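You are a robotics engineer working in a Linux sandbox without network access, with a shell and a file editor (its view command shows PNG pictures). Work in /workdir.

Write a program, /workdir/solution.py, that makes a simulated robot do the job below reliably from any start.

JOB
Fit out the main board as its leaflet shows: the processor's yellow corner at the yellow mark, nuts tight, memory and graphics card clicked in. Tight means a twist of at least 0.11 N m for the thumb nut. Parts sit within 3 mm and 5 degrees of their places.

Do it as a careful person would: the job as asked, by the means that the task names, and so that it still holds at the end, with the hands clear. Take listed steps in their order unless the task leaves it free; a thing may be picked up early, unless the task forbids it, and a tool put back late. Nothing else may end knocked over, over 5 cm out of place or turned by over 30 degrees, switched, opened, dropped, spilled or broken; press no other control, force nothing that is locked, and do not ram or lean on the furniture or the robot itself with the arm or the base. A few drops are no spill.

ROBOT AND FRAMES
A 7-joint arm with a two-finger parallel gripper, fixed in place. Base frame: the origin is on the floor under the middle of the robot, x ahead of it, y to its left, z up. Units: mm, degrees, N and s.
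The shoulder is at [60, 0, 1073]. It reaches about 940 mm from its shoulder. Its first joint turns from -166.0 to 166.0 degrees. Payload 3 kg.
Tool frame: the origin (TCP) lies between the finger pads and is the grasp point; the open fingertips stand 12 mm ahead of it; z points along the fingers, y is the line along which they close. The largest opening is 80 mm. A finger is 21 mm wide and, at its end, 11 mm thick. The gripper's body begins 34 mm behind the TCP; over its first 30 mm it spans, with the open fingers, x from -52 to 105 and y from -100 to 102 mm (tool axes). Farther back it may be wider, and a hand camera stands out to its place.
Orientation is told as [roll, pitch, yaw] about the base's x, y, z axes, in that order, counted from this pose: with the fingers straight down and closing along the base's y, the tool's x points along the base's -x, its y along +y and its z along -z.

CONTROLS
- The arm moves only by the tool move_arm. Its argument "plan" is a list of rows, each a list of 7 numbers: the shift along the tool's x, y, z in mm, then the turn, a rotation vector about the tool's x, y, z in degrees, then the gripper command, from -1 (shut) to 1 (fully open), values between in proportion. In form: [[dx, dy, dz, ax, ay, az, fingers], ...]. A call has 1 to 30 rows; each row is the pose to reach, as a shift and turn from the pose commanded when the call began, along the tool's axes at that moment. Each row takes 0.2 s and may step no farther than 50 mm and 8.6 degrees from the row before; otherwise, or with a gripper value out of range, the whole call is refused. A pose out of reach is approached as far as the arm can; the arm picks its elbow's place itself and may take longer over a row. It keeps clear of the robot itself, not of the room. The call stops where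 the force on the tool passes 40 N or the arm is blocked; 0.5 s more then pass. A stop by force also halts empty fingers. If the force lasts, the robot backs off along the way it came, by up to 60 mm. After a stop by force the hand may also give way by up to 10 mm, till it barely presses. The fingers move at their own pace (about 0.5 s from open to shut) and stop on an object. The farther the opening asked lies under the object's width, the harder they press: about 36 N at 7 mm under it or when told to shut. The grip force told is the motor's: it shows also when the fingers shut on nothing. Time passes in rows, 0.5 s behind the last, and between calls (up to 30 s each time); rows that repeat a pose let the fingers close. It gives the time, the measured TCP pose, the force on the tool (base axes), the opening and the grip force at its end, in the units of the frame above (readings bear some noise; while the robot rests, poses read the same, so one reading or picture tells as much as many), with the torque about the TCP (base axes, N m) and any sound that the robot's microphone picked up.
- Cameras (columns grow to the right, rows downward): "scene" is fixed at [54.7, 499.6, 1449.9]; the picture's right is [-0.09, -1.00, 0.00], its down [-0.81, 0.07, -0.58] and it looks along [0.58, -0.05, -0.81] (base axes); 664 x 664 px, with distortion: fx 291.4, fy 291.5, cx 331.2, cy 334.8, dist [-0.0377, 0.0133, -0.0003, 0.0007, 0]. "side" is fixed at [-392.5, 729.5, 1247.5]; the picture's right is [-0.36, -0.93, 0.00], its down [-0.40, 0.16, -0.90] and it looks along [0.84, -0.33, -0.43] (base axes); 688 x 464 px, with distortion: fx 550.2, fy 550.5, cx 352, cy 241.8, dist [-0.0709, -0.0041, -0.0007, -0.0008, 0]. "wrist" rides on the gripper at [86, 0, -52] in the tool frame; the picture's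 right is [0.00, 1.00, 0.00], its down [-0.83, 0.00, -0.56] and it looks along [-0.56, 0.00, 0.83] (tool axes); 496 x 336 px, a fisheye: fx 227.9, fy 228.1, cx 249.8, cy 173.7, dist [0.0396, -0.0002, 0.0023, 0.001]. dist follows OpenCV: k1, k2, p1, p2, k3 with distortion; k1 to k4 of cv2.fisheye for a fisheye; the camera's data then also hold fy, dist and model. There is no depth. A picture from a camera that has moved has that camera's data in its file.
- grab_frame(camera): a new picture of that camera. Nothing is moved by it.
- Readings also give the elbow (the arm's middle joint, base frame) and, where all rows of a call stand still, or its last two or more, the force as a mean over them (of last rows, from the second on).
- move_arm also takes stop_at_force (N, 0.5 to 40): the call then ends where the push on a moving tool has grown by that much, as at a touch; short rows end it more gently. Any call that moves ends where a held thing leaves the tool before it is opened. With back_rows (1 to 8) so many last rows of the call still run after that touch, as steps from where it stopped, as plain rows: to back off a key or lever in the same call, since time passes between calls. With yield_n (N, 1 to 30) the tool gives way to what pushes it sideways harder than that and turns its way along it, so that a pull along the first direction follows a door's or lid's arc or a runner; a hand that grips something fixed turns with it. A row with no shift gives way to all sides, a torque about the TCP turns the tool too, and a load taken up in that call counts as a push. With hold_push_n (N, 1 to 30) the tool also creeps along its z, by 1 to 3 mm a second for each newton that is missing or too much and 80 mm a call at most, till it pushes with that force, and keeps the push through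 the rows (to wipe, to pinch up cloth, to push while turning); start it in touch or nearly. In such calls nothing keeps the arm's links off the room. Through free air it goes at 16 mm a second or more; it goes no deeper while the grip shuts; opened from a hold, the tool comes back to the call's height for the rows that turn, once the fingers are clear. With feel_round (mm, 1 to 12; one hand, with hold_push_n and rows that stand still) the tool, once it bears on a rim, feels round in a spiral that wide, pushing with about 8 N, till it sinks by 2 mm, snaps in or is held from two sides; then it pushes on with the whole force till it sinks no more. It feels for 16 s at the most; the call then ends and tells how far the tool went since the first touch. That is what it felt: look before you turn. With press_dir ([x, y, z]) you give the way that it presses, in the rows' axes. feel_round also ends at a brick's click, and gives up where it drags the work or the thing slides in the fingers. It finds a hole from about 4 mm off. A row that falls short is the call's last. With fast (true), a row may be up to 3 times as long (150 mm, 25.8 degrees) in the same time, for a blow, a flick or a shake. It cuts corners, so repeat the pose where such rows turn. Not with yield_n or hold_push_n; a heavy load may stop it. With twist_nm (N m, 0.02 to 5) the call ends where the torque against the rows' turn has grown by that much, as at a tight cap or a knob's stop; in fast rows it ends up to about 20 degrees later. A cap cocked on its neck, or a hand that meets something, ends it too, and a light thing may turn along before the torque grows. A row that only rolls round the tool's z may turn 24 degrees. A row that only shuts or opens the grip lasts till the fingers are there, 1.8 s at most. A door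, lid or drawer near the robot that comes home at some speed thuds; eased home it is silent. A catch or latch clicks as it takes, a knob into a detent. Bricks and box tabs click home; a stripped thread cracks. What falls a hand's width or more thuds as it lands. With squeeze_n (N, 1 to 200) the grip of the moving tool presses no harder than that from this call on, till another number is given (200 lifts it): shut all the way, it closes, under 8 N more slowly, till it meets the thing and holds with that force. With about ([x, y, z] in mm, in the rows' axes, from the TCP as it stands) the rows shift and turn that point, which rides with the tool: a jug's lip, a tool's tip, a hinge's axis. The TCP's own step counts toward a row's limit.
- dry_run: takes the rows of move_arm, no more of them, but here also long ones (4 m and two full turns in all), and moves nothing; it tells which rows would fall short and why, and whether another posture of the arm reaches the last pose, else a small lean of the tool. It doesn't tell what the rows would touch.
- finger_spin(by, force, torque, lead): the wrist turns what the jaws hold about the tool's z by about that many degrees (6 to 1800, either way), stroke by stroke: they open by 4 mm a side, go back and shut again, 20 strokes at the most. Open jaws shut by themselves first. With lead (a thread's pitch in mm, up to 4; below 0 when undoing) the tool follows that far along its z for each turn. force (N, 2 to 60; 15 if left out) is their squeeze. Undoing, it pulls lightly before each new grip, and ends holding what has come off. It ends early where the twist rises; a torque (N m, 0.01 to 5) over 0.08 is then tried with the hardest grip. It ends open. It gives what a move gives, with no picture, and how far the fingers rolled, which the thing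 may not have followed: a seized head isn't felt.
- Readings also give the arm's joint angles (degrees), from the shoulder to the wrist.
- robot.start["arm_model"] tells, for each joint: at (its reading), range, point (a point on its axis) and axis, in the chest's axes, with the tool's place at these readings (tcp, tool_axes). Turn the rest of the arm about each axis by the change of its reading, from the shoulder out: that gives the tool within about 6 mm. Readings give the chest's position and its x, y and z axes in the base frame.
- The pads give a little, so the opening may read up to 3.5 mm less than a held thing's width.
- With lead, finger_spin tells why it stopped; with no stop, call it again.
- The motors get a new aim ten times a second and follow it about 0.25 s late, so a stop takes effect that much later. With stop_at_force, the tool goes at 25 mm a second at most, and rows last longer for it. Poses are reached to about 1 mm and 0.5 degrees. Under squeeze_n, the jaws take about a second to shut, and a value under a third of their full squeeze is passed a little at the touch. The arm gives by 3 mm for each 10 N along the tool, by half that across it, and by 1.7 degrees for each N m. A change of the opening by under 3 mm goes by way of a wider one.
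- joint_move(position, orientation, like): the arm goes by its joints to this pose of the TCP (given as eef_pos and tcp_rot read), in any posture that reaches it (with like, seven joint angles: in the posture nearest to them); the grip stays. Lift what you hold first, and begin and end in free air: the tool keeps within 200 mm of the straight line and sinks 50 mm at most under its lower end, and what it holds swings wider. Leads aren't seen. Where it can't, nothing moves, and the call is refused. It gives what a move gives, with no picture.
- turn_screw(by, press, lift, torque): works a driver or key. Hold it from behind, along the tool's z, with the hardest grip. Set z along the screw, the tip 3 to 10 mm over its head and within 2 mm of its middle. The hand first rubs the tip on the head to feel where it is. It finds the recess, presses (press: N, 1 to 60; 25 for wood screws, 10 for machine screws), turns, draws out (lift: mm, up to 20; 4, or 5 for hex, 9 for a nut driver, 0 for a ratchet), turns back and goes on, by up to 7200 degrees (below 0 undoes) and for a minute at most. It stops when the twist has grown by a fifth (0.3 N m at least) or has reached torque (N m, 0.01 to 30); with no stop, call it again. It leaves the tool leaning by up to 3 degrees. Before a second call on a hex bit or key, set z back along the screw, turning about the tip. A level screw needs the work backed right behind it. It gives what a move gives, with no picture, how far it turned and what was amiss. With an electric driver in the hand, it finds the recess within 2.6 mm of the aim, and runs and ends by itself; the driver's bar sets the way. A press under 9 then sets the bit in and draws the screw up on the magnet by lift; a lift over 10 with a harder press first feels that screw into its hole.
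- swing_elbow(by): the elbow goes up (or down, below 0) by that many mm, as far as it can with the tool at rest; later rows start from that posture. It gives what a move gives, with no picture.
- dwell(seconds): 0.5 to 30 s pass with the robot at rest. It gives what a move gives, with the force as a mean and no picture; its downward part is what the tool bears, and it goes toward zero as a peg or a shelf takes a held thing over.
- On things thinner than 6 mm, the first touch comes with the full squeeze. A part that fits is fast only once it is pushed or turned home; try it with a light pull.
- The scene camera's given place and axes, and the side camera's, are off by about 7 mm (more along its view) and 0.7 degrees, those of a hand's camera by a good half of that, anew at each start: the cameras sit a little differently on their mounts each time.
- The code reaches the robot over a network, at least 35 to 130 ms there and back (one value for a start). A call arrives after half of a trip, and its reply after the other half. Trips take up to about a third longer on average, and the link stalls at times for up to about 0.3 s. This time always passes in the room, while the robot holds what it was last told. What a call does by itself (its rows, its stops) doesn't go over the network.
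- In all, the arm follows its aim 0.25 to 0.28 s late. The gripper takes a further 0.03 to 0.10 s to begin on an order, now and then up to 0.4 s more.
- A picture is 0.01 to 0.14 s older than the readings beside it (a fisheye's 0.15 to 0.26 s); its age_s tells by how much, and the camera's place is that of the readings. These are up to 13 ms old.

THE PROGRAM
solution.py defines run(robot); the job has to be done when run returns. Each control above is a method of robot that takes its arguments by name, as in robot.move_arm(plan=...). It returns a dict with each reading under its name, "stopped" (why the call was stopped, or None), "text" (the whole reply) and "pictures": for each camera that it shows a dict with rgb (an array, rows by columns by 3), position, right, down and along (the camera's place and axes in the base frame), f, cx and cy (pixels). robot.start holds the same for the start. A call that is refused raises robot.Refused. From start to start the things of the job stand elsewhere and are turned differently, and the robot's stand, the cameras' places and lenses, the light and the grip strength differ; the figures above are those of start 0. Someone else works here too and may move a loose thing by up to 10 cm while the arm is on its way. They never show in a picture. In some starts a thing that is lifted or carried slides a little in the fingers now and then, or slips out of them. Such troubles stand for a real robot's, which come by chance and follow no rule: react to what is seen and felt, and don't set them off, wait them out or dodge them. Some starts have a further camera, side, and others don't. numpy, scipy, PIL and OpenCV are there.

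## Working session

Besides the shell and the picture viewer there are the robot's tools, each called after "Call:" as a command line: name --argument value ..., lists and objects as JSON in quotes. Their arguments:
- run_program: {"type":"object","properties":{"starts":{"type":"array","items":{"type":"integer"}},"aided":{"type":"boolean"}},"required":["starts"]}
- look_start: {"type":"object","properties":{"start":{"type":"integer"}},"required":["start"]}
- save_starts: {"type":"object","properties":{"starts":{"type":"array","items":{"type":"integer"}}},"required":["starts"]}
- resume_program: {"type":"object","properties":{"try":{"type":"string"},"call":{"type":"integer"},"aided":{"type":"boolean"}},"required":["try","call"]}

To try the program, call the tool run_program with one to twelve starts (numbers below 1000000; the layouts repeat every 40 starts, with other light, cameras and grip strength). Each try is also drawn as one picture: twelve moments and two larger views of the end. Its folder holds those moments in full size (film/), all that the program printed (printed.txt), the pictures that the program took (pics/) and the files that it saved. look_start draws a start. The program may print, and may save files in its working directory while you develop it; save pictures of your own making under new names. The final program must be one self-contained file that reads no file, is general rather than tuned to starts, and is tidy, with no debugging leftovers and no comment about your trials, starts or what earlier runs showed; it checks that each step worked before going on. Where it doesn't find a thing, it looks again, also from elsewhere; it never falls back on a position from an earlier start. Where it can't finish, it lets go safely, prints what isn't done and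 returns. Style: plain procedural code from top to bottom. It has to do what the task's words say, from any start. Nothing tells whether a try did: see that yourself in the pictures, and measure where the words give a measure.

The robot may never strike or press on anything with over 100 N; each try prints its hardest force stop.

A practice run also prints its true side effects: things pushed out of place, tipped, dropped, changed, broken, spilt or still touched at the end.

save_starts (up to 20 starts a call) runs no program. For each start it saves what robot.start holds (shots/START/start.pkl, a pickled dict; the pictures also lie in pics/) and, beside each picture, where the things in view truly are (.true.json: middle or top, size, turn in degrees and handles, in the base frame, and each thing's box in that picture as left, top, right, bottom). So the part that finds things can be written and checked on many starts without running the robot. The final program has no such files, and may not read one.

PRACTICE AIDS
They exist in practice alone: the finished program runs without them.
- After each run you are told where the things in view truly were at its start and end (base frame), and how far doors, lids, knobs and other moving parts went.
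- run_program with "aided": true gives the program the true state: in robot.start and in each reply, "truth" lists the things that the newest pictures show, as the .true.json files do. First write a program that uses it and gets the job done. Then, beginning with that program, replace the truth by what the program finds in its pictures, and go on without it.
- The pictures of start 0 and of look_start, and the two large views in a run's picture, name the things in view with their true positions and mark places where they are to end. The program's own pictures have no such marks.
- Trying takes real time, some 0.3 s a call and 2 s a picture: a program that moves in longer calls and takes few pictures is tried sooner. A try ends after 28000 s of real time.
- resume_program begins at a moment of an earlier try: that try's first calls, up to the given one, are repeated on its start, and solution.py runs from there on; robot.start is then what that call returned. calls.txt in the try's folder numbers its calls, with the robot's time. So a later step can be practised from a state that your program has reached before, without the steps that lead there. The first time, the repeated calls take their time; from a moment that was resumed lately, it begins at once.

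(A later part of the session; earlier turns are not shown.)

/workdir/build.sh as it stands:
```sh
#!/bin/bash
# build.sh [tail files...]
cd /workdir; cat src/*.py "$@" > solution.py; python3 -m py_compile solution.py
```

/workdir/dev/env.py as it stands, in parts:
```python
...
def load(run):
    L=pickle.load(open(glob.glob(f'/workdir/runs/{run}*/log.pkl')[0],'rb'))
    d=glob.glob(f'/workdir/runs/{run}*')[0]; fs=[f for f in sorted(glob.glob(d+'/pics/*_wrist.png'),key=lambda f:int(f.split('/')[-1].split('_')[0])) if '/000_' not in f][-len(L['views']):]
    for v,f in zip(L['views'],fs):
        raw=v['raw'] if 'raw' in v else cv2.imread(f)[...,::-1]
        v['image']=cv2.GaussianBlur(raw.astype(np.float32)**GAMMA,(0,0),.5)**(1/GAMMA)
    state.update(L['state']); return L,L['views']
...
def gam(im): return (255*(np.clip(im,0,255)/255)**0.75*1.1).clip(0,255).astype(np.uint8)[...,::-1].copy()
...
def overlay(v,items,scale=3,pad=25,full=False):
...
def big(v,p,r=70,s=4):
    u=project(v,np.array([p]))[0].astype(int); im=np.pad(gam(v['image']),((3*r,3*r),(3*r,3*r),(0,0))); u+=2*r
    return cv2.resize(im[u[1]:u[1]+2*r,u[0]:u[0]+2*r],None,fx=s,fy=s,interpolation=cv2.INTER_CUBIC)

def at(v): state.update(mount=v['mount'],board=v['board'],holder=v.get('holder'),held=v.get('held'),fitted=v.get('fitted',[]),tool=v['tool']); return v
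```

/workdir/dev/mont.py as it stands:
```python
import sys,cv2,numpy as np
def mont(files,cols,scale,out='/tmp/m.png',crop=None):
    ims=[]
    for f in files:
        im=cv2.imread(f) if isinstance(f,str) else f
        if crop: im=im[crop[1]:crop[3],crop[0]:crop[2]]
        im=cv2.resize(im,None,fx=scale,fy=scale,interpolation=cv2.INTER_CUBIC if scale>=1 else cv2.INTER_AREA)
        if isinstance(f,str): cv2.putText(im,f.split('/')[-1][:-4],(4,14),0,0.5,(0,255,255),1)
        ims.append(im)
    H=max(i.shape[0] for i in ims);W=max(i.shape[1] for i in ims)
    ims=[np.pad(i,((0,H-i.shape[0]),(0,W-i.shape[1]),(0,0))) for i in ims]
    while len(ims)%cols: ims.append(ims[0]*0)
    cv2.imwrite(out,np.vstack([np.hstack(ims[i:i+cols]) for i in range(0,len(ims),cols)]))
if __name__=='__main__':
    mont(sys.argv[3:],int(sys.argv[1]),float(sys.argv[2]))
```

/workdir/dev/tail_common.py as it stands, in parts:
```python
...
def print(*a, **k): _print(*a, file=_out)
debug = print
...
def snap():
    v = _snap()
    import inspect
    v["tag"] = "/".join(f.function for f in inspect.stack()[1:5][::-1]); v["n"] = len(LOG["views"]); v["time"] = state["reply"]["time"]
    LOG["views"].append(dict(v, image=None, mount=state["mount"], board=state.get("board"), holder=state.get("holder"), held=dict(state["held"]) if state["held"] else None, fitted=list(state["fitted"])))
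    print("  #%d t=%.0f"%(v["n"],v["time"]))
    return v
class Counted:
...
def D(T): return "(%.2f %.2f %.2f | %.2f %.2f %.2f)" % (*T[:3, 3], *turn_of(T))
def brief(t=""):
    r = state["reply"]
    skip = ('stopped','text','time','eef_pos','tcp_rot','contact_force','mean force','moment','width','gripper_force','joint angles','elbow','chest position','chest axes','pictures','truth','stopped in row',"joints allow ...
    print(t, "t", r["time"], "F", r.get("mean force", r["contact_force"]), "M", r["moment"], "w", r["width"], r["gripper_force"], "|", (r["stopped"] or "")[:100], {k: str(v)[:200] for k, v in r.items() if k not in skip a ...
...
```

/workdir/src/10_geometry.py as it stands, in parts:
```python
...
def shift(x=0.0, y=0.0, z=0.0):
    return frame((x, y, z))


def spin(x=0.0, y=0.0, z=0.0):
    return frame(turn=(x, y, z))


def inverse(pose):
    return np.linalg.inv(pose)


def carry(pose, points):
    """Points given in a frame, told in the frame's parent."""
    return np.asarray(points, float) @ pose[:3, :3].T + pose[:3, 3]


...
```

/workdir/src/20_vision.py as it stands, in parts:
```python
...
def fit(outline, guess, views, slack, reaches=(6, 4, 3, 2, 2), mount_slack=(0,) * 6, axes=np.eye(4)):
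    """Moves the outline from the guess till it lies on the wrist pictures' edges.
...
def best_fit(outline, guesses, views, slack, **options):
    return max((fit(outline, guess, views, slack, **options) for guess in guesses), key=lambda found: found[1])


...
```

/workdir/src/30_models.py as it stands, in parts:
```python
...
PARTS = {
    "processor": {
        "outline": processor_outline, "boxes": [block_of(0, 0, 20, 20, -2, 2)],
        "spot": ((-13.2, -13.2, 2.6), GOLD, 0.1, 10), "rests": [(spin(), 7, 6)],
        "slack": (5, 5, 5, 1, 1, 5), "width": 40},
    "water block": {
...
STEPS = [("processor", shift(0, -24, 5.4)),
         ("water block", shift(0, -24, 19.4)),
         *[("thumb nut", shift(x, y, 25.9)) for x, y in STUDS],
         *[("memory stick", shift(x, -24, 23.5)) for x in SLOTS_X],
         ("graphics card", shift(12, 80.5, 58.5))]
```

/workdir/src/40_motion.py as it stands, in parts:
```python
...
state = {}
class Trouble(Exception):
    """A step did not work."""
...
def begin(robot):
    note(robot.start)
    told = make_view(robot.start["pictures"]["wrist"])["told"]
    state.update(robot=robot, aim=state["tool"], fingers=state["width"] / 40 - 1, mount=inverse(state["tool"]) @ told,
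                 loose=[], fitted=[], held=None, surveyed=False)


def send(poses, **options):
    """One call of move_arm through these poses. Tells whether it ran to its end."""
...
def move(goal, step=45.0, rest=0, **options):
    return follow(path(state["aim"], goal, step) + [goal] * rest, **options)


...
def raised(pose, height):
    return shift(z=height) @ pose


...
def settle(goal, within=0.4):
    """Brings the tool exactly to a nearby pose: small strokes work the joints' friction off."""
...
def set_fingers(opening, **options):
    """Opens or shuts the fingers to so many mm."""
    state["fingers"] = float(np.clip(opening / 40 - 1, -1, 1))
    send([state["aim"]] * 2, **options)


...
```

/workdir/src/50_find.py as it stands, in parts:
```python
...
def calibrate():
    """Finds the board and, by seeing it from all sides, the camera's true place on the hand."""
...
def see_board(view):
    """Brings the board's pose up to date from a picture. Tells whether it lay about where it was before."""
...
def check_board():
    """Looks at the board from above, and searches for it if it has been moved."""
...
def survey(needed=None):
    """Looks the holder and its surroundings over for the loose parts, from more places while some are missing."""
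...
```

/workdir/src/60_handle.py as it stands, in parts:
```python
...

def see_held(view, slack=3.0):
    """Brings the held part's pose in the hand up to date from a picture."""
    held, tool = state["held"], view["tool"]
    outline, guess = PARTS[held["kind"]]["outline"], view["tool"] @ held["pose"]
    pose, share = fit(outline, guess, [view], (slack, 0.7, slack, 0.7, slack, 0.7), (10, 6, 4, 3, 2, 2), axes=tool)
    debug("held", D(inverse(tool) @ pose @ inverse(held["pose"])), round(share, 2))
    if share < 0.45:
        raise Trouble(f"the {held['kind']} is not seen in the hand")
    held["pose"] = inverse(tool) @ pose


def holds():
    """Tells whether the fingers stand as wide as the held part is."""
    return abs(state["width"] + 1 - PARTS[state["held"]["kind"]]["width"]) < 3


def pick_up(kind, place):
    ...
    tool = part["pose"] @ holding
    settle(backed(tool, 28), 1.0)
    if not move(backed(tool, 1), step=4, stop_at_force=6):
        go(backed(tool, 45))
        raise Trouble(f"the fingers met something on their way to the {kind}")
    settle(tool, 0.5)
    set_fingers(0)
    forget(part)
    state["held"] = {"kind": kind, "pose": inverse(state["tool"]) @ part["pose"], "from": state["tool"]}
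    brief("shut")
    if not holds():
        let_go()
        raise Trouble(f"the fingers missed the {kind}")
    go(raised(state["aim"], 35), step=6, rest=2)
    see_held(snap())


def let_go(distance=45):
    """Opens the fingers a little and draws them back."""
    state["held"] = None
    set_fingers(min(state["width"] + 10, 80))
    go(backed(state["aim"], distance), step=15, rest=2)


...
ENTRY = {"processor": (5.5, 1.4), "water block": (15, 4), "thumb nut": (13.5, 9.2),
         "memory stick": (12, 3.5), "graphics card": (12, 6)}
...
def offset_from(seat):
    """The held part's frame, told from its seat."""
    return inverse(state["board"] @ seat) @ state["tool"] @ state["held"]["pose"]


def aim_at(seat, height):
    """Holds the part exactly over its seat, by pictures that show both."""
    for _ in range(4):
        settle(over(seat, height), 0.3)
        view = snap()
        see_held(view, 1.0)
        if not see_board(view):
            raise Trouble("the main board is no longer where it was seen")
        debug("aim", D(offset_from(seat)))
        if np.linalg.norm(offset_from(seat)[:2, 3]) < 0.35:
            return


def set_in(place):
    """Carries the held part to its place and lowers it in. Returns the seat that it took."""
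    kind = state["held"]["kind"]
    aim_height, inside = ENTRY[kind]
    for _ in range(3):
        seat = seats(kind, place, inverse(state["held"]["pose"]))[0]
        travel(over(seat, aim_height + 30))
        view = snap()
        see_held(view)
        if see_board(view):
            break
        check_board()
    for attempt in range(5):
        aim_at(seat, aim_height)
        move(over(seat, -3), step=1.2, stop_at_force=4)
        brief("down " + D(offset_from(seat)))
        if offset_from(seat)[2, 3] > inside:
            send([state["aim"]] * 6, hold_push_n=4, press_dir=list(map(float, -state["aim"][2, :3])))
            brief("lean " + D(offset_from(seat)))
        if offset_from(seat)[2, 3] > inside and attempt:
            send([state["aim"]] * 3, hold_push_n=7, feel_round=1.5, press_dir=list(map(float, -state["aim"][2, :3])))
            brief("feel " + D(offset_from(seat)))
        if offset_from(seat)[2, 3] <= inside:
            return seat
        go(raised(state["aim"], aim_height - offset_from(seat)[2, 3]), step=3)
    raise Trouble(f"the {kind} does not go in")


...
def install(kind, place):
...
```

View /tmp/m.png

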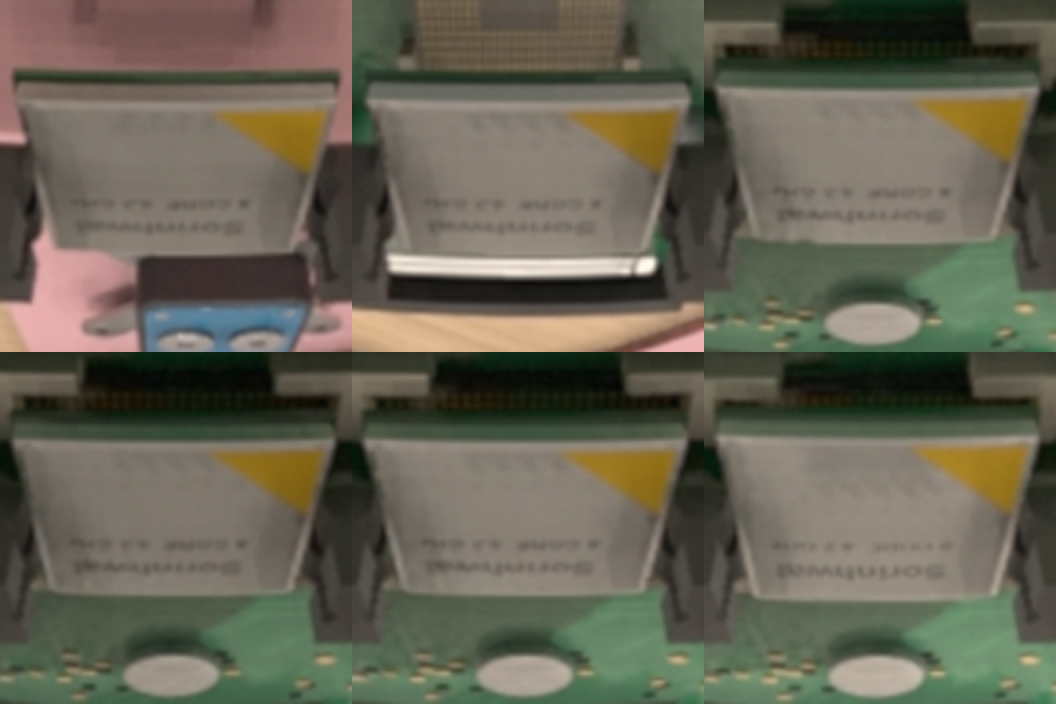

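```bash
cd /workdir && grep -n -A1 '^  #' runs/016_start33/log.txt | grep -v '^--' | paste - - | cut -c1-110 | sed -n '24,60p'; cat > /tmp/a.py <<'E'
exec(open('/workdir/dev/env.py').read())
L,V=load('016')
ims=[]
for n in (28,29):
    v=at(V[n]); h=v['held']
    ims.append(cv2.resize(big(v,(v['tool'])[:3,3],r=90,s=3),(300,300)))
for n,p in ((32,(234.6,433.7,762)),(33,(234.6,433.7,762)),(6,(234.6,433.7,762)),(8,(234.6,433.7,762))):
    v=at(V[n]); 
    ims.append(cv2.resize(big(v,p,r=30 if n>10 else 20,s=5),(300,300)))
    ims.append(cv2.resize(overlay(v,[(nut_outline,shift(*p))],scale=5,pad=12),(300,300)))
mont(ims,4,0.85)
E
python3 /tmp/a.py
```

```text
91-held (-0.05 -0.02 0.03 | -0.01 -0.05 0.02) 0.81	93:  #27 t=271
94-held (-0.03 -0.00 0.02 | -0.01 0.05 -0.02) 0.8	97:  #28 t=282
98-held (-0.00 0.01 0.01 | 0.01 0.00 -0.01) 0.79	101:  #29 t=292
102-held (0.10 0.03 4.02 | 0.10 -0.23 -0.23) 0.7	105:  #30 t=303
106-held (-0.05 -0.04 0.09 | -0.02 0.03 0.02) 0.83	110:  #31 t=310
111-board (-0.07 -0.14 0.00 | 0.00 0.00 -0.00) 0.54	114:  #32 t=319
115-see thumb nut (234.30 433.37 761.94 | yaw 0.00 tilt 0.03) [0.42, 0.68]	117:  #33 t=324
118-see thumb nut (234.62 433.70 761.96 | yaw 0.01 tilt 0.06) [0.69, 0.66]	120:  #34 t=348
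121-held (0.53 -0.88 -0.65 | 0.11 0.16 -0.00) 0.97	122:  #35 t=352
123-held (-0.02 -0.08 0.04 | -0.06 -0.19 -0.00) 0.99	125:  #36 t=362
126-held (0.05 0.07 -0.02 | -0.05 0.02 -0.00) 0.85	133:  #37 t=532
134-board (-0.26 -0.02 0.04 | 0.00 0.00 -0.17) 0.81	137:  #38 t=542
138-see thumb nut (203.48 461.81 761.95 | yaw 0.00 tilt 0.01) [0.19, 0.63]	140:  #39 t=548
141-see thumb nut (203.50 462.10 761.92 | yaw 0.01 tilt 0.03) [0.69, 0.66]	143:  #40 t=568
144-held (0.15 0.65 -0.65 | -0.06 -0.17 -0.00) 0.96	145:  #41 t=572
146-held (0.56 0.10 -0.44 | -0.02 0.19 -0.00) 0.86	148:  #42 t=584
149-held (0.10 -0.01 0.09 | -0.02 0.01 -0.00) 0.87	152:  #43 t=590
153-held (-0.06 -0.12 0.00 | 0.04 -0.01 0.00) 0.88	161:  #44 t=855
162-board (-0.30 0.60 -0.00 | 0.00 0.00 0.09) 0.72	165:  #45 t=864
166-see thumb nut (257.29 458.75 761.97 | yaw 0.00 tilt 0.01) [0.44, 0.71]	168:  #46 t=870
169-see thumb nut (257.48 459.00 761.98 | yaw 0.01 tilt 0.02) [0.73, 0.7]	171:  #47 t=882
172-held (0.40 -0.19 -0.34 | 0.05 -0.53 0.00) 0.9	173:  #48 t=886
174-held (-0.01 -0.04 -0.14 | -0.00 0.50 -0.00) 0.98	176:  #49 t=897
177-held (-0.09 -0.00 -0.01 | 0.01 -0.01 -0.00) 0.95	180:  #50 t=908
181-held (-0.04 0.01 0.02 | 0.01 0.00 -0.00) 0.95	189:  #51 t=1157
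190-board (-0.58 -0.08 0.03 | 0.00 0.00 -0.20) 0.88	193:  #52 t=1165
194-see thumb nut (182.04 574.87 752.96 | yaw 0.00 tilt 0.01) [0.37, 0.67]	196:  #53 t=1169
197-see thumb nut (181.72 574.96 752.80 | yaw 0.01 tilt 0.03) [0.73, 0.7]	
```

View /tmp/m.png

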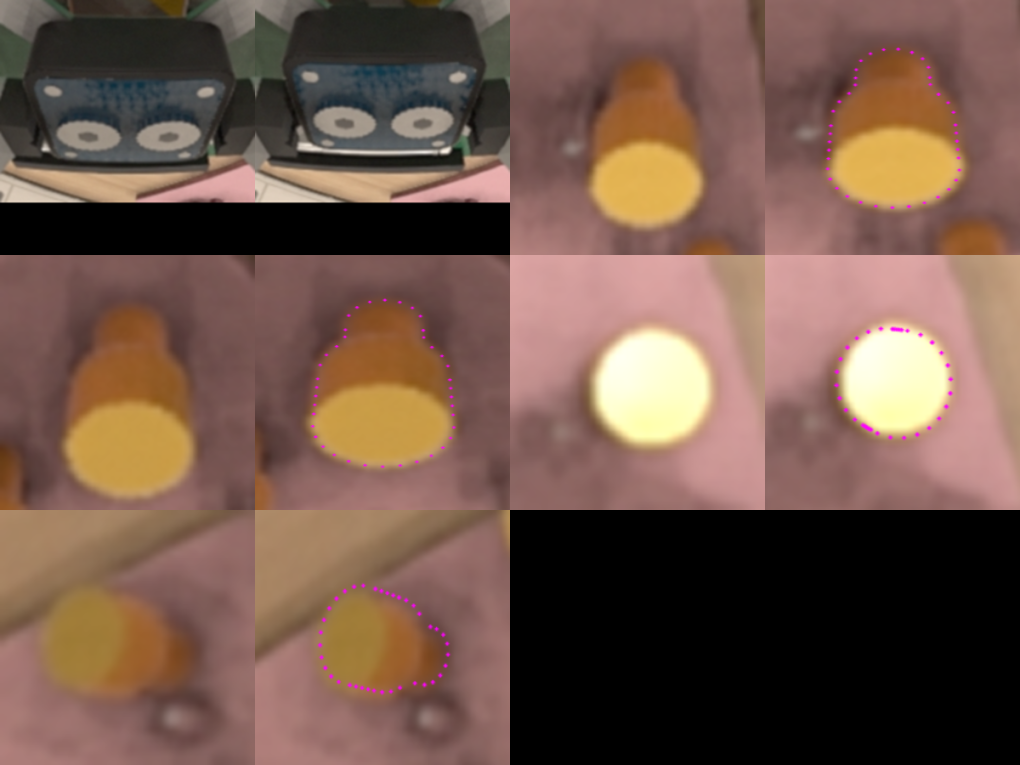

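```bash
cd /workdir && python3 - <<'E'
import re
p='src/60_handle.py'; s=open(p).read()
a=s.index('def see_held'); b=s.index('def holds')
s=s[:a]+'''def see_held(view):
    """Brings the held part's pose in the hand up to date from a picture; it may have slid."""
    held, tool = state["held"], view["tool"]
    outline, guess = PARTS[held["kind"]]["outline"], tool @ held["pose"]
    pose, share = fit(outline, guess, [view], (1, 0.7, 1, 0.5, 0.5, 0.7), (3, 2, 2), axes=tool)
    if share < 0.8 * held["share"]:
        slid = [tool @ shift(x, 0, z) @ held["pose"] for x in (0, -3, 3) for z in (0, -3, 3, 6, 9)]
        other = best_fit(outline, slid, [view], (2, 0.7, 2, 0.7, 2, 0.7), reaches=(5, 3, 2, 2), axes=tool)
        debug("slid?", round(share, 2), round(other[1], 2))
        pose, share = other if other[1] > share + 0.1 else (pose, share)
    debug("held", D(inverse(tool) @ pose @ inverse(held["pose"])), round(share, 2))
    if share < 0.4:
        raise Trouble(f"the {held['kind']} is not seen in the hand")
    held.update(pose=inverse(tool) @ pose, share=max(share, 0.75))


'''+s[b:]
s=s.replace('''"pose": inverse(state["tool"]) @ part["pose"], "from": state["tool"]}''','''"pose": inverse(state["tool"]) @ part["pose"], "share": 0.9,
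                     "from": state["tool"]}''')
s=s.replace("see_held(view, 1.0)","see_held(view)")
open(p,'w').write(s)
E
cat > dev/t_nut2.py <<'E'
def roll_by(angle, step=24.0, **o):
    n=int(np.ceil(abs(angle)/step)); st=state["aim"]
    return send([st@spin(z=angle*k/n) for k in range(1,n+1)], **o)
def nut_z(seat):
    v=snap(); see_board(v)
    pose,share=best_fit(nut_outline,[state["board"]@seat@shift(z=z) for z in (0,2,4)],[v],(0.2,0.2,3,0.1,0.1,1))
    o=inverse(state["board"]@seat)@pose
    print("   nut z %.2f share %.2f"%(o[2,3],share)); return o[2,3]
def tighten(seat):
    total=0
    for k in range(18):
        j7=state["reply"]["joint angles"][6]
        ok=roll_by(105-j7, twist_nm=0.07); total+=state["reply"]["joint angles"][6]-j7
        brief("stroke %d total %.0f "%(k,total)+D(offset_from(seat)))
        if not ok: break
        set_fingers(24)
        roll_by(-195-state["reply"]["joint angles"][6])
        z=nut_z(seat)
        goal=state["aim"].copy(); goal[:3,3]=carry(state["board"]@seat,(0,0,max(z,0)+17.5))
        settle(goal,0.5)
        set_fingers(0,squeeze_n=20)
        brief("shut")
    set_fingers(24); roll_by(-100-state["reply"]["joint angles"][6]); z=nut_z(seat)
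    goal=state["aim"].copy(); goal[:3,3]=carry(state["board"]@seat,(0,0,max(z,0)+17.5))
    settle(goal,0.5); set_fingers(0,squeeze_n=200)
    for k in range(25):
        st=state["aim"]@spin(z=3); send([st]*4); brief("fine %d j7 %.1f"%(k,state["reply"]["joint angles"][6]))
        if abs(state["reply"]["moment"][2])>0.3: break
    print(state["reply"]["text"])
def press_home(seat):
    for force in (8, 14, 20, 25, 30):
        send([state["aim"]] * 8, hold_push_n=force)
        brief("press " + D(offset_from(seat)))
    see_held(snap()); print(D(offset_from(seat)))
    for k in range(3):
        move(raised(state["aim"],-3),step=1); brief("more " + D(offset_from(seat)))
        if state["reply"]["stopped"]: break
    see_held(snap()); print(D(offset_from(seat)))
ENTRY["memory stick"]=(12,10); ENTRY["graphics card"]=(14,11)
def trial(robot):
    begin(Counted(robot)); t0=time.time()
    calibrate(); survey()
    for kind,place in STEPS[:3]+STEPS[6:]:
        print("=====",kind,"real",round(time.time()-t0))
        try: install(kind,place)
        except Trouble as t:
            print("TROUBLE",t)
            if state["held"]: let_go()
    check_board(); print("real",round(time.time()-t0))
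E
./build.sh dev/tail_common.py dev/t_nut2.py
```

```text
(no output)
```

Call:
run_program --starts '[33]'

```text
start 33: the program ran to its end; ended at 817 s after 435 calls; force stops 2, the hardest at 44 N; side effects: none; picture: runs/017_start33/film.png
truly, at the start (base frame, mm): main board middle [563.0, 262.0, 765.0], turned 1.0 degrees; processor middle [308.0, 386.0, 760.0], turned -47.0 degrees; water block middle [385.0, 479.0, 767.0], turned -47.0 degrees; thumb nut middle [203.0, 462.0, 762.0], turned 62.0 degrees; thumb nut middle [182.0, 575.0, 753.0], turned 45.0 degrees; thumb nut middle [234.0, 433.0, 762.0], turned 48.0 degrees; thumb nut middle [257.0, 459.0, 762.0], turned 51.0 degrees; memory stick middle [283.0, 580.0, 769.0], turned -47.0 degrees; memory stick middle [317.0, 544.0, 769.0], turned -47.0 degrees; graphics card middle [439.0, 593.0, 805.0], turned -47.0 degrees; keycap middle [626.0, 57.0, 746.0], turned -50.0 degrees; keycap middle [665.0, 95.0, 746.0], turned -39.0 degrees; keycap middle [663.0, 20.0, 746.0], turned -42.0 degrees; keycap middle [702.0, 59.0, 746.0], turned -45.0 degrees; keycap middle [704.0, 134.0, 746.0], turned -50.0 degrees; keycap middle [741.0, 98.0, 746.0], turned -42.0 degrees
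truly, at the end (base frame, mm): main board middle [563.0, 264.0, 765.0], turned 1.0 degrees; processor middle [563.0, 239.0, 773.0], turned 1.0 degrees; water block middle [563.0, 240.0, 787.0], turned 1.0 degrees; thumb nut middle [203.0, 462.0, 762.0], turned 62.0 degrees; thumb nut middle [182.0, 575.0, 753.0], turned 45.0 degrees; thumb nut middle [525.0, 200.0, 794.0], turned -29.0 degrees; thumb nut middle [257.0, 458.0, 762.0], turned 51.0 degrees; memory stick middle [633.0, 241.0, 790.0], turned 1.0 degrees; memory stick middle [495.0, 238.0, 791.0], turned 1.0 degrees; graphics card middle [573.0, 344.0, 826.0], turned 1.0 degrees; keycap middle [704.0, 134.0, 746.0], turned -50.0 degrees; keycap middle [665.0, 95.0, 746.0], turned -39.0 degrees; keycap middle [743.0, 173.0, 746.0], turned -39.0 degrees; keycap middle [626.0, 57.0, 746.0], turned -50.0 degrees; keycap middle [741.0, 98.0, 746.0], turned -42.0 degrees; keycap middle [702.0, 59.0, 746.0], turned -45.0 degrees
```

```bash
cd /workdir; grep -v '^  #' runs/017*/log.txt | grep -v '^board\|^shut\|^   [a-z]* [a-z]* (' | cut -c1-210 | sed -n '4,400p' | grep -v '^held (-\?0.0\|^see\|^grasp' | head -150
```

```text
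   processor (305.53 386.55 757.23 | yaw -46.77 tilt 0.14) 0.85 
===== processor real 113
slid? 0.7 0.74
aim (-0.55 -0.24 5.02 | -0.07 0.00 0.17)
aim (-0.18 0.26 5.49 | -0.28 -0.04 -0.03)
down (-0.42 0.20 0.29 | -0.08 0.16 -0.03) t 156.0 F [0.0, 0.9, 1.1] M [0.04, 0.03, 0.03] w 38.7 40.5 | stopped in row 8: the force on the tool changed by as much as was asked; the commanded pose now lies 
RESULT processor (-0.18 -0.10 0.27 | 0.18 -0.07 -0.29) 0.81
===== water block real 160
held (-0.14 -0.52 0.06 | 0.10 0.11 -0.26) 0.77
slid? 0.09 0.81
aim (0.06 -0.41 15.48 | -0.10 0.39 0.50)
aim (0.06 -0.80 15.16 | 0.01 -0.00 0.07)
aim (0.14 -0.33 14.65 | 0.01 0.00 0.06)
aim (-0.22 -0.45 15.04 | 0.01 0.01 0.04)
down (0.28 -0.74 8.14 | 0.11 0.01 -0.06) t 229.8 F [-0.8, -0.6, -2.5] M [0.01, -0.03, -0.04] w 49.5 41.2 | stopped in row 7: the force on the tool changed by as much as was asked; the commanded pose now lies 
lean (0.85 -0.74 2.34 | 0.11 0.11 -0.06) t 231.6 F [1.47, -3.11, -1.46] M [-0.05, 0.01, 0.03] w 49.5 41.1 |  
RESULT water block (0.68 -0.46 0.39 | -0.11 -0.01 -0.07) 0.88
===== thumb nut real 222
held (0.12 0.19 -0.07 | -0.02 -0.01 0.00) 0.91
aim (1.15 0.43 12.81 | -0.10 -0.02 0.13)
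held (0.15 0.09 -0.10 | -0.02 0.02 -0.00) 0.9
aim (0.08 -0.52 13.60 | -0.11 0.00 -0.31)
aim (0.15 0.16 13.60 | 0.19 0.03 -0.01)
down (-0.02 -0.10 4.70 | 0.19 0.03 -0.01) t 309.4 F [-0.3, 0.0, 0.9] M [0.03, -0.01, -0.01] w 14.2 41.1 | stopped in row 9: the force on the tool changed by as much as was asked; the commanded pose now lies 
stroke 0 total 111 (0.23 0.50 4.71 | 0.80 -0.12 -124.81) t 311.2 F [-1.5, 4.2, -0.6] M [0.03, 0.02, -0.01] w 14.2 40.9 |  
   nut z 4.03 share 0.85
stroke 1 total 346 (0.62 0.41 2.15 | 1.01 0.07 -105.57) t 322.3 F [-3.4, 2.3, 0.2] M [0.03, 0.02, 0.01] w 14.7 16.9 |  
   nut z 3.68 share 0.80
stroke 2 total 583 (0.70 0.32 2.61 | 0.92 -0.00 -104.98) t 335.6 F [-2.3, 4.3, 0.3] M [0.02, 0.01, 0.0] w 14.8 16.7 |  
   nut z 3.41 share 0.77
stroke 3 total 820 (-1.17 0.26 2.54 | 0.71 0.27 -105.46) t 352.8 F [-3.9, 5.0, 0.5] M [0.03, 0.03, 0.02] w 14.5 19.0 |  
   nut z 2.28 share 0.83
stroke 4 total 1056 (-0.43 0.08 1.06 | 0.57 -0.12 -104.61) t 372.5 F [-2.9, 2.5, -0.3] M [0.04, -0.03, 0.0] w 14.7 18.5 |  
   nut z 1.93 share 0.84
stroke 5 total 1292 (1.01 0.51 0.33 | 0.79 -0.39 -104.38) t 391.8 F [-2.6, -1.9, 1.0] M [-0.03, 0.02, 0.01] w 14.7 18.5 |  
   nut z 1.51 share 0.91
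stroke 6 total 1530 (0.99 0.97 0.59 | 0.86 -0.49 -105.15) t 402.7 F [2.0, 4.1, -0.5] M [-0.04, 0.0, -0.02] w 14.7 17.3 |  
   nut z 1.03 share 0.77
stroke 7 total 1766 (0.33 0.62 0.73 | 1.40 -0.06 -104.55) t 422.2 F [2.5, 4.5, -0.2] M [0.07, 0.04, 0.0] w 14.5 18.4 |  
   nut z 0.59 share 0.88
stroke 8 total 1911 (-0.44 0.55 -0.81 | 0.29 0.02 -1.86) t 433.2 F [-0.5, -0.9, 0.1] M [0.0, 0.04, 0.05] w 14.8 17.8 | stopped in row 9: the torque grew by the amount asked; the commanded pose is now the measur
   nut z 0.13 share 0.84
fine 0 j7 -87.8 t 447.0 F [2.36, 3.64, -0.05] M [-0.11, 0.14, 0.06] w 13.6 40.6 |  
fine 1 j7 -84.8 t 448.4 F [0.61, 0.35, -0.16] M [0.01, 0.01, 0.04] w 13.6 40.4 |  
fine 2 j7 -82.0 t 449.9 F [0.75, 0.34, 0.4] M [-0.16, 0.19, 0.05] w 13.6 41.2 |  
fine 3 j7 -80.0 t 451.3 F [-2.12, 1.41, 0.78] M [-0.08, 0.14, 0.05] w 13.6 41.4 |  
fine 4 j7 -77.4 t 452.7 F [-2.24, 1.43, 0.77] M [-0.1, 0.17, 0.03] w 13.5 40.8 |  
fine 5 j7 -74.9 t 454.2 F [-2.83, 1.28, 0.41] M [-0.1, 0.16, 0.13] w 13.5 41.1 |  
fine 6 j7 -72.3 t 455.6 F [-3.44, 1.36, 0.6] M [-0.09, 0.21, 0.07] w 14.0 40.7 |  
fine 7 j7 -69.6 t 457.0 F [-3.09, 1.58, 1.18] M [-0.06, 0.17, 0.1] w 14.0 40.3 |  
fine 8 j7 -66.9 t 458.6 F [-3.32, 1.22, 0.72] M [-0.06, 0.11, 0.02] w 14.0 41.0 |  
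fine 9 j7 -64.3 t 460.1 F [-2.44, -2.23, 0.56] M [0.0, 0.14, 0.02] w 14.1 40.8 |  
fine 10 j7 -61.7 t 461.5 F [-2.05, -1.65, 0.04] M [0.01, 0.2, -0.02] w 14.1 41.2 |  
fine 11 j7 -58.6 t 462.9 F [-2.67, -2.81, 0.05] M [0.07, -0.05, 0.0] w 14.4 40.8 |  
fine 12 j7 -56.2 t 464.4 F [-1.15, -0.56, 0.12] M [0.07, -0.04, 0.06] w 14.4 41.0 |  
fine 13 j7 -53.4 t 465.9 F [-0.28, -1.23, 0.18] M [-0.07, 0.13, 0.01] w 13.8 40.9 |  
fine 14 j7 -51.1 t 467.3 F [0.51, 0.19, 0.12] M [0.04, 0.14, -0.02] w 13.7 40.9 |  
fine 15 j7 -48.2 t 468.8 F [0.43, 0.05, -0.2] M [0.02, -0.01, 0.04] w 14.3 41.3 |  
fine 16 j7 -45.7 t 470.2 F [-2.83, -0.18, 0.65] M [-0.01, 0.03, 0.04] w 14.3 40.6 |  
fine 17 j7 -43.6 t 471.6 F [-0.02, -0.12, 0.47] M [0.06, -0.05, 0.05] w 14.3 40.9 |  
fine 18 j7 -40.5 t 473.1 F [0.15, -0.27, 0.22] M [-0.06, 0.07, 0.12] w 14.3 40.2 |  
fine 19 j7 -37.7 t 474.5 F [0.02, -0.04, 0.23] M [-0.11, 0.06, 0.14] w 14.3 41.3 |  
fine 20 j7 -35.5 t 476.0 F [0.81, -0.04, 0.58] M [0.0, 0.09, 0.11] w 14.0 40.9 |  
fine 21 j7 -32.6 t 477.4 F [1.09, 0.62, 0.21] M [0.07, 0.05, 0.08] w 14.1 41.0 |  
fine 22 j7 -30.0 t 478.8 F [0.97, -0.01, 0.23] M [0.05, 0.19, 0.11] w 14.1 41.0 |  
fine 23 j7 -27.2 t 480.3 F [1.38, 2.98, 0.33] M [0.08, 0.1, 0.08] w 14.3 40.9 |  
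fine 24 j7 -24.8 t 481.7 F [-0.84, 2.64, -0.13] M [-0.03, -0.04, 0.11] w 14.3 40.8 |  
time: 481.7
eef_pos: [524.5, 197.5, 810.6]
tcp_rot: [-0.2, -0.1, 57.8]
contact_force: [-1.2, 1.4, -0.1]
mean force: [-0.84, 2.64, -0.13]
moment: [-0.03, -0.04, 0.11]
width: 14.3
gripper_force: 40.8
joint angles: [6.8, 21.8, 14.5, 135.7, -13.8, 23.5, -24.8]
elbow: [248.6, 41.0, 1335.1]
joints allow a turn about the tool's z of: [200.0, -220.0]
chest position: [0.1, 0.1, 1072.9]
chest axes: [[1.0, 0.0, 0.0], [0.0, 1.0, -0.0001], [0.0, 0.0001, 1.0]]
RESULT thumb nut (-0.14 0.29 -0.42 | 0.12 0.22 -0.00) 0.83
===== memory stick real 435
slid? 0.57 0.67
held (0.12 -0.29 -0.87 | -0.06 0.17 0.05) 0.57
held (0.12 -0.08 -0.67 | -0.02 0.13 -0.03) 0.6
held (0.35 0.11 -0.51 | 0.01 0.09 -0.23) 0.69
aim (0.59 -0.80 11.99 | -0.02 -0.23 0.30)
held (0.47 0.10 -0.24 | 0.02 0.03 -0.15) 0.72
aim (-0.16 -0.89 11.61 | -0.25 0.06 0.17)
held (0.21 0.00 -0.14 | -0.01 0.04 0.01) 0.74
aim (-0.23 0.06 11.85 | -0.38 0.16 0.09)
down (0.16 -1.14 10.85 | -0.38 0.16 0.09) t 544.6 F [-1.0, -0.5, -0.5] M [0.0, 0.01, 0.0] w 6.2 40.8 | stopped in row 3: the force on the tool changed by as much as was asked; the commanded pose now lies 
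lean (0.23 -1.12 10.25 | -0.28 0.26 0.09) t 546.5 F [-1.95, -3.64, 2.72] M [-0.01, 0.11, 0.05] w 6.2 40.9 |  
held (0.49 -0.01 0.09 | -0.00 -0.04 -0.05) 0.78
aim (-0.26 0.50 11.13 | 0.26 -0.04 0.10)
aim (0.49 0.55 11.79 | 0.34 -0.03 -0.06)
aim (0.58 -0.45 11.45 | 0.21 0.08 -0.16)
aim (0.02 0.38 12.35 | -0.10 0.09 0.28)
down (0.21 -1.48 11.46 | -0.30 0.09 0.28) t 590.0 F [-1.7, -3.4, 0.2] M [-0.07, 0.02, 0.04] w 6.2 40.9 | stopped in row 3: the force on the tool changed by as much as was asked; the commanded pose now lies 
lean (-0.18 -1.77 9.45 | 0.10 -0.01 -0.02) t 591.9 F [-1.4, -3.77, 2.16] M [-0.03, 0.08, -0.03] w 6.2 41.3 |  
press (-0.15 -1.67 5.85 | 0.10 -0.11 -0.02) t 594.1 F [-1.73, -4.29, 5.57] M [-0.02, 0.08, -0.03] w 6.2 40.5 |  
press (0.35 -1.65 1.46 | -0.20 -0.11 -0.02) t 596.4 F [-2.78, -5.72, 10.74] M [0.05, 0.09, 0.04] w 6.2 41.4 |  {'heard': 'snap'}
press (0.45 -1.63 1.35 | -0.10 -0.11 -0.12) t 598.7 F [-4.7, -7.65, 18.87] M [0.15, 0.14, 0.08] w 6.2 41.0 |  
press (0.55 -1.60 1.35 | -0.00 -0.11 -0.12) t 601.0 F [-6.44, -8.69, 24.14] M [-0.21, 0.2, 0.02] w 6.2 40.9 |  
press (0.75 -1.48 1.25 | 0.10 -0.11 -0.12) t 603.2 F [-8.05, -9.53, 28.91] M [-0.08, 0.23, 0.0] w 6.2 41.0 |  
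(0.83 -1.41 1.49 | 0.00 -0.10 -0.15)
more (0.96 -0.86 -0.21 | 0.20 -0.20 -0.05) t 604.6 F [-8.8, -7.3, 32.6] M [0.0, 0.25, -0.02] w 6.2 41.0 |  
more (0.57 0.22 -3.81 | 0.10 -0.20 -0.15) t 605.9 F [-10.1, -9.1, 31.3] M [-0.06, 0.26, -0.03] w 6.9 40.7 |  
more (0.28 0.65 -5.71 | 0.20 -0.20 -0.05) t 607.1 F [-11.4, -8.4, 34.2] M [0.01, 0.31, -0.04] w 6.3 40.2 |  
slid? 0.37 0.83
held (1.87 0.02 -5.39 | 0.01 1.39 0.00) 0.83
(0.20 -1.63 -0.30 | -1.19 -0.20 -0.07)
RESULT memory stick (0.03 -0.89 1.02 | -0.86 -0.05 0.15) 0.7
===== memory stick real 597
slid? 0.67 0.71
held (0.10 0.10 -0.10 | 0.02 0.00 0.29) 0.67
slid? 0.48 0.76
held (1.05 0.04 -2.95 | -0.00 -0.22 -0.07) 0.76
aim (0.41 -0.90 11.91 | -0.11 0.10 -0.37)
aim (-0.73 -0.03 11.93 | 0.34 0.29 -0.23)
aim (-0.01 -0.99 11.41 | 0.10 -0.09 -0.37)
aim (0.54 -0.64 12.26 | -0.33 -0.09 -0.13)
down (0.90 -0.62 10.66 | -0.23 0.11 0.17) t 692.0 F [-1.4, -3.7, -0.3] M [-0.11, 0.07, 0.05] w 6.1 41.1 | stopped in row 4: the force on the tool changed by as much as was asked; the commanded pose now lies 
lean (0.62 -0.59 10.15 | -0.13 0.01 0.07) t 693.8 F [-1.35, -4.33, 2.75] M [-0.08, 0.05, -0.04] w 6.1 41.2 |  
aim (0.52 -0.33 12.21 | -0.27 0.11 0.27)
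aim (0.01 -0.37 11.75 | -0.20 -0.09 -0.22)
aim (-0.14 -0.37 11.89 | -0.15 -0.21 -0.05)
aim (0.36 -0.74 11.23 | -0.27 0.20 -0.03)
down (0.36 -0.74 9.93 | -0.27 0.20 -0.13) t 735.6 F [0.2, -0.6, -0.4] M [0.01, -0.01, -0.01] w 6.1 41.0 | stopped in row 4: the force on the tool changed by as much as was asked; the commanded pose now lies 
press (0.44 -0.84 7.03 | -0.27 0.30 -0.13) t 737.9 F [-2.79, -1.15, 6.05] M [-0.04, 0.13, -0.02] w 6.1 40.9 |  
press (0.63 -1.02 2.31 | 0.23 -0.10 -0.13) t 740.1 F [-4.46, -2.28, 11.29] M [0.3, 0.17, -0.05] w 6.1 41.5 |  {'heard': 'snap'}
press (0.74 -1.25 1.92 | 0.13 -0.20 -0.23) t 742.3 F [-6.29, -3.88, 18.8] M [0.25, 0.17, -0.01] w 6.1 40.7 |  
press (0.77 -1.25 1.82 | 0.13 -0.30 -0.23) t 744.6 F [-7.74, -5.48, 23.87] M [0.17, 0.19, -0.02] w 6.1 41.4 |  
press (0.94 -1.28 1.82 | 0.03 -0.20 -0.23) t 746.8 F [-9.65, -6.33, 29.02] M [0.04, 0.29, -0.02] w 6.1 40.5 |  
held (0.11 -0.02 0.19 | -0.01 -0.03 -0.06) 0.81
(0.97 -1.38 1.63 | 0.07 -0.19 -0.17)
more (1.05 -1.13 0.44 | -0.13 -0.09 -0.07) t 748.2 F [-12.8, -5.5, 32.8] M [-0.01, 0.33, -0.01] w 6.3 40.5 |  
more (0.55 -1.00 -0.66 | -0.03 0.31 -0.08) t 749.5 F [-5.8, -1.5, 3.8] M [0.23, 0.17, 0.06] w 5.9 41.5 | stopped in row 3: the force on the tool passed its limit at 41 N (the readings are from after the st {'st
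(0.48 -1.09 0.34 | -0.23 0.29 -0.07)
RESULT memory stick (1.01 -0.34 0.10 | -0.51 0.08 -0.14) 0.88
===== graphics card real 754
slid? 0.4 0.61
held (0.13 0.00 -1.68 | -0.01 -0.09 0.09) 0.61
slid? 0.18 0.7
aim (0.05 0.11 13.50 | -0.08 0.27 -0.00)
down (-0.40 -0.91 1.66 | -0.27 -0.13 -0.01) t 795.5 F [0.2, -0.4, -3.8] M [0.04, 0.01, -0.04] w 36.6 41.1 | stopped in row 12: the force on the tool changed by as much as was asked; the commanded pose now lie {
press (-0.70 -0.76 0.46 | -0.17 -0.13 -0.10) t 797.7 F [-4.98, -2.58, 2.69] M [-0.58, -0.25, -0.11] w 36.6 41.1 |  {'heard': 'snap', 'stops so far': '1, the hardest at 41 N'}
press (-0.43 -0.76 0.18 | -0.17 -0.23 -0.10) t 800.0 F [-8.13, -5.1, 9.32] M [-0.5, -0.3, -0.15] w 36.6 40.8 |  {'stops so far': '1, the hardest at 41 N'}
press (-0.20 -0.70 0.11 | -0.07 -0.43 -0.10) t 802.2 F [-8.56, -6.7, 15.17] M [0.58, -0.42, -0.03] w 36.6 41.3 |  {'stops so far': '1, the hardest at 41 N'}
press (-0.20 -0.60 0.11 | -0.07 -0.43 -0.10) t 804.4 F [-10.28, -8.26, 19.87] M [0.1, 0.68, 0.14] w 36.6 41.1 |  {'stops so far': '1, the hardest at 41 N'}
```

```bash
cd /workdir && tail -22 runs/017*/log.txt | cut -c1-200; grep -n '^  #\|=====' runs/017_start33/log.txt | tr '\n' ' ' | sed 's/[0-9]*:  //g' | cut -c1-1500; ls runs/017_start33/pics | wc -l
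```

```text
aim (0.05 0.11 13.50 | -0.08 0.27 -0.00)
down (-0.40 -0.91 1.66 | -0.27 -0.13 -0.01) t 795.5 F [0.2, -0.4, -3.8] M [0.04, 0.01, -0.04] w 36.6 41.1 | stopped in row 12: the force on the tool changed by as much as was asked; the commanded pose
press (-0.70 -0.76 0.46 | -0.17 -0.13 -0.10) t 797.7 F [-4.98, -2.58, 2.69] M [-0.58, -0.25, -0.11] w 36.6 41.1 |  {'heard': 'snap', 'stops so far': '1, the hardest at 41 N'}
press (-0.43 -0.76 0.18 | -0.17 -0.23 -0.10) t 800.0 F [-8.13, -5.1, 9.32] M [-0.5, -0.3, -0.15] w 36.6 40.8 |  {'stops so far': '1, the hardest at 41 N'}
press (-0.20 -0.70 0.11 | -0.07 -0.43 -0.10) t 802.2 F [-8.56, -6.7, 15.17] M [0.58, -0.42, -0.03] w 36.6 41.3 |  {'stops so far': '1, the hardest at 41 N'}
press (-0.20 -0.60 0.11 | -0.07 -0.43 -0.10) t 804.4 F [-10.28, -8.26, 19.87] M [0.1, 0.68, 0.14] w 36.6 41.1 |  {'stops so far': '1, the hardest at 41 N'}
press (-0.10 -0.60 0.01 | -0.07 -0.43 -0.10) t 806.7 F [-12.14, -9.66, 25.47] M [-0.27, 0.21, -0.2] w 36.6 41.0 |  {'stops so far': '1, the hardest at 41 N'}
  #77 t=807
slid? 0.59 0.61
held (0.35 -0.01 -0.57 | -0.00 0.14 0.04) 0.59
(-0.56 -0.61 0.54 | -0.07 -0.29 -0.14)
more (-0.56 -0.61 0.54 | -0.07 -0.29 -0.14) t 808.8 F [-15.3, -8.6, 33.9] M [-0.08, 0.83, 0.15] w 36.6 41.0 |  {'stops so far': '1, the hardest at 41 N'}
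more (-0.49 -0.63 0.56 | -0.07 -0.39 -0.24) t 810.1 F [-6.2, -2.5, 1.0] M [-0.19, -0.6, -0.21] w 36.6 41.0 | stopped in row 3: the force on the tool passed its limit at 44 N (the readings are from aft
  #78 t=810
held (0.04 0.01 -0.09 | 0.01 0.10 -0.00) 0.64
(-0.59 -0.62 0.64 | -0.08 -0.29 -0.24)
  #79 t=814
board (-0.02 -0.14 -0.01 | 0.00 0.00 -0.02) 0.47
RESULT graphics card (-0.41 -0.34 -0.59 | 0.05 -0.37 -0.11) 0.88
  #80 t=817
board (0.14 -0.54 -0.01 | 0.00 0.00 0.08) 0.77
real 822
#0 t=3 #1 t=9 #2 t=12 #3 t=16 #4 t=20 #5 t=26 #6 t=44 #7 t=60 #8 t=76 #9 t=93 27:===== processor real 113 #10 t=107 #11 t=112 #12 t=128 #13 t=132 #14 t=143 #15 t=153 #16 t=159 52:===== water block real 160 #17 t=162 #18 t=167 #19 t=185 #20 t=188 #21 t=200 #22 t=211 #23 t=219 #24 t=227 #25 t=234 86:===== thumb nut real 222 #26 t=245 #27 t=250 #28 t=277 #29 t=281 #30 t=292 #31 t=303 #32 t=307 #33 t=316 #34 t=327 #35 t=340 #36 t=358 #37 t=377 #38 t=396 #39 t=407 #40 t=427 #41 t=436 #42 t=485 196:===== memory stick real 435 #43 t=488 #44 t=493 #45 t=507 #46 t=511 #47 t=522 #48 t=533 #49 t=543 #50 t=558 #51 t=568 #52 t=578 #53 t=589 #54 t=603 #55 t=607 #56 t=612 259:===== memory stick real 597 #57 t=615 #58 t=620 #59 t=642 #60 t=647 #61 t=659 #62 t=670 #63 t=680 #64 t=690 #65 t=705 #66 t=713 #67 t=724 #68 t=734 #69 t=747 #70 t=750 #71 t=753 324:===== graphics card real 754 #72 t=758 #73 t=762 #74 t=776 #75 t=780 #76 t=792 #77 t=807 #78 t=810 #79 t=814 #80 t=817 
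172
```

```bash
cd /workdir && cat > /tmp/a.py <<'E'
exec(open('/workdir/dev/env.py').read())
L,V=load('017')
ims=[]
for n in (45,53,74,76):
    v=at(V[n]); h=v['held']
    ims.append(overlay(v,[(PARTS[h['kind']]['outline'],v['tool']@h['pose']),(board_in_sight,v['board'])],scale=1.5,full=True)[:,90:-90])
mont(ims,2,1)
E
python3 /tmp/a.py
```

```text
(no output)
```

View /tmp/m.png

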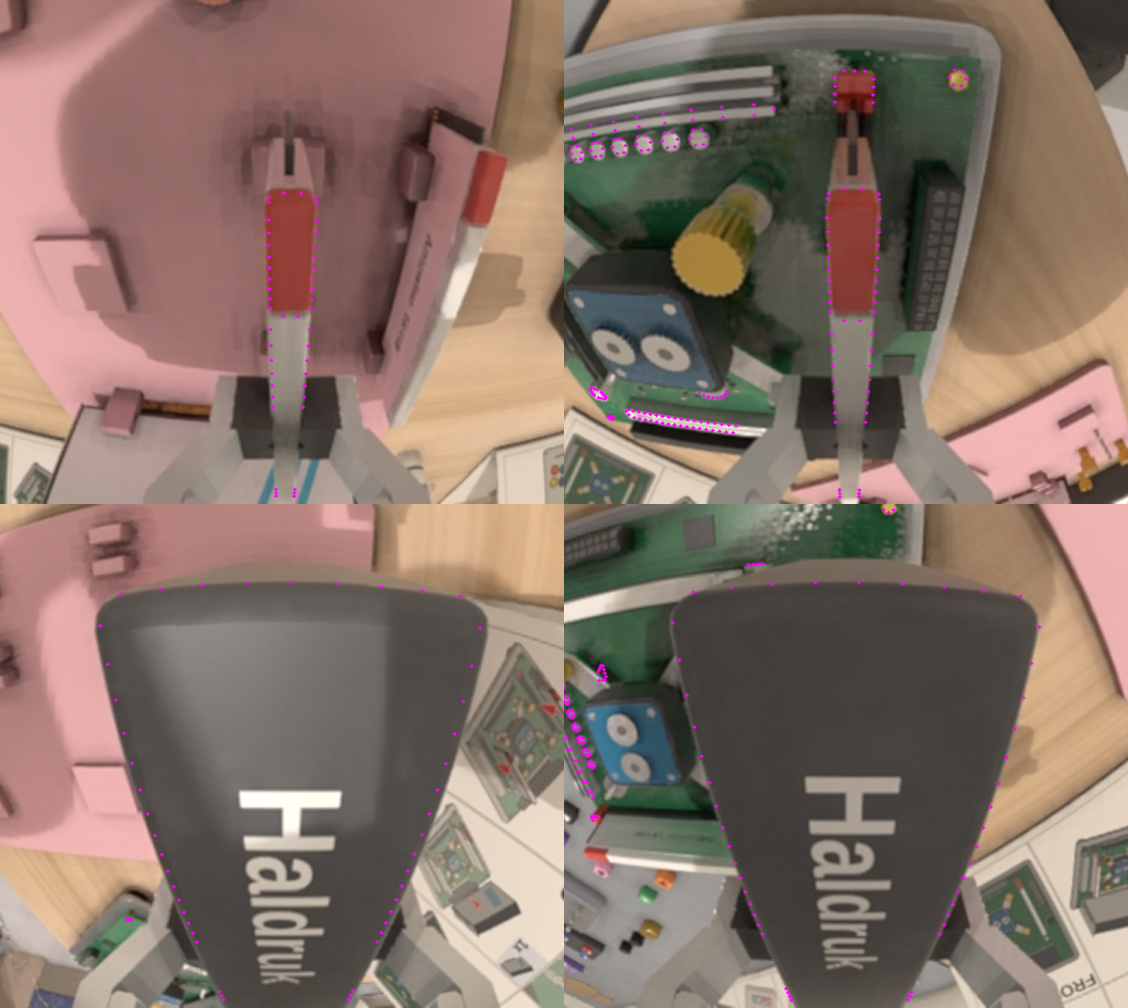

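```bash
cd /workdir && grep -A3 '#5[89] \|#60 \|#7[3-6] ' runs/017*/log.txt | cut -c1-120; cat > /tmp/a.py <<'E'
exec(open('/workdir/dev/env.py').read())
L,V=load('017')
ims=[]
for n in (45,53,60,68):
    v=at(V[n]); ims.append(cv2.resize(gam(v['image'])[55:235,215:290],None,fx=3.6,fy=3.6,interpolation=cv2.INTER_CUBIC))
mont(ims,4,1)
E
python3 /tmp/a.py
```

```text
  #58 t=620
see memory stick (282.62 580.51 769.26 | yaw -46.70 tilt 0.08) [0.6, 0.57]
shut t 640.1 F [0.31, -0.3, 0.09] M [-0.02, -0.01, 0.03] w 6.1 41.2 |  
  #59 t=642
slid? 0.67 0.71
held (0.10 0.10 -0.10 | 0.02 0.00 0.29) 0.67
  #60 t=647
slid? 0.48 0.76
held (1.05 0.04 -2.95 | -0.00 -0.22 -0.07) 0.76
board (0.32 -0.12 0.01 | 0.00 0.00 0.05) 0.84
--
  #73 t=762
see graphics card (439.23 592.94 804.32 | yaw -46.68 tilt 0.12) [0.73]
shut t 773.8 F [0.53, 0.09, 0.0] M [0.01, -0.03, -0.01] w 37.0 41.3 |  {'stops so far': '1, the hardest at 41 N'}
  #74 t=776
slid? 0.4 0.61
held (0.13 0.00 -1.68 | -0.01 -0.09 0.09) 0.61
  #75 t=780
slid? 0.18 0.7
held (-0.09 -0.01 3.73 | 0.00 0.64 0.11) 0.7
board (0.04 0.16 -0.01 | 0.00 0.00 -0.06) 0.8
  #76 t=792
held (0.02 -0.10 0.06 | -0.02 0.06 0.08) 0.68
board (0.17 0.40 -0.00 | 0.00 0.00 -0.02) 0.78
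aim (0.05 0.11 13.50 | -0.08 0.27 -0.00)
```

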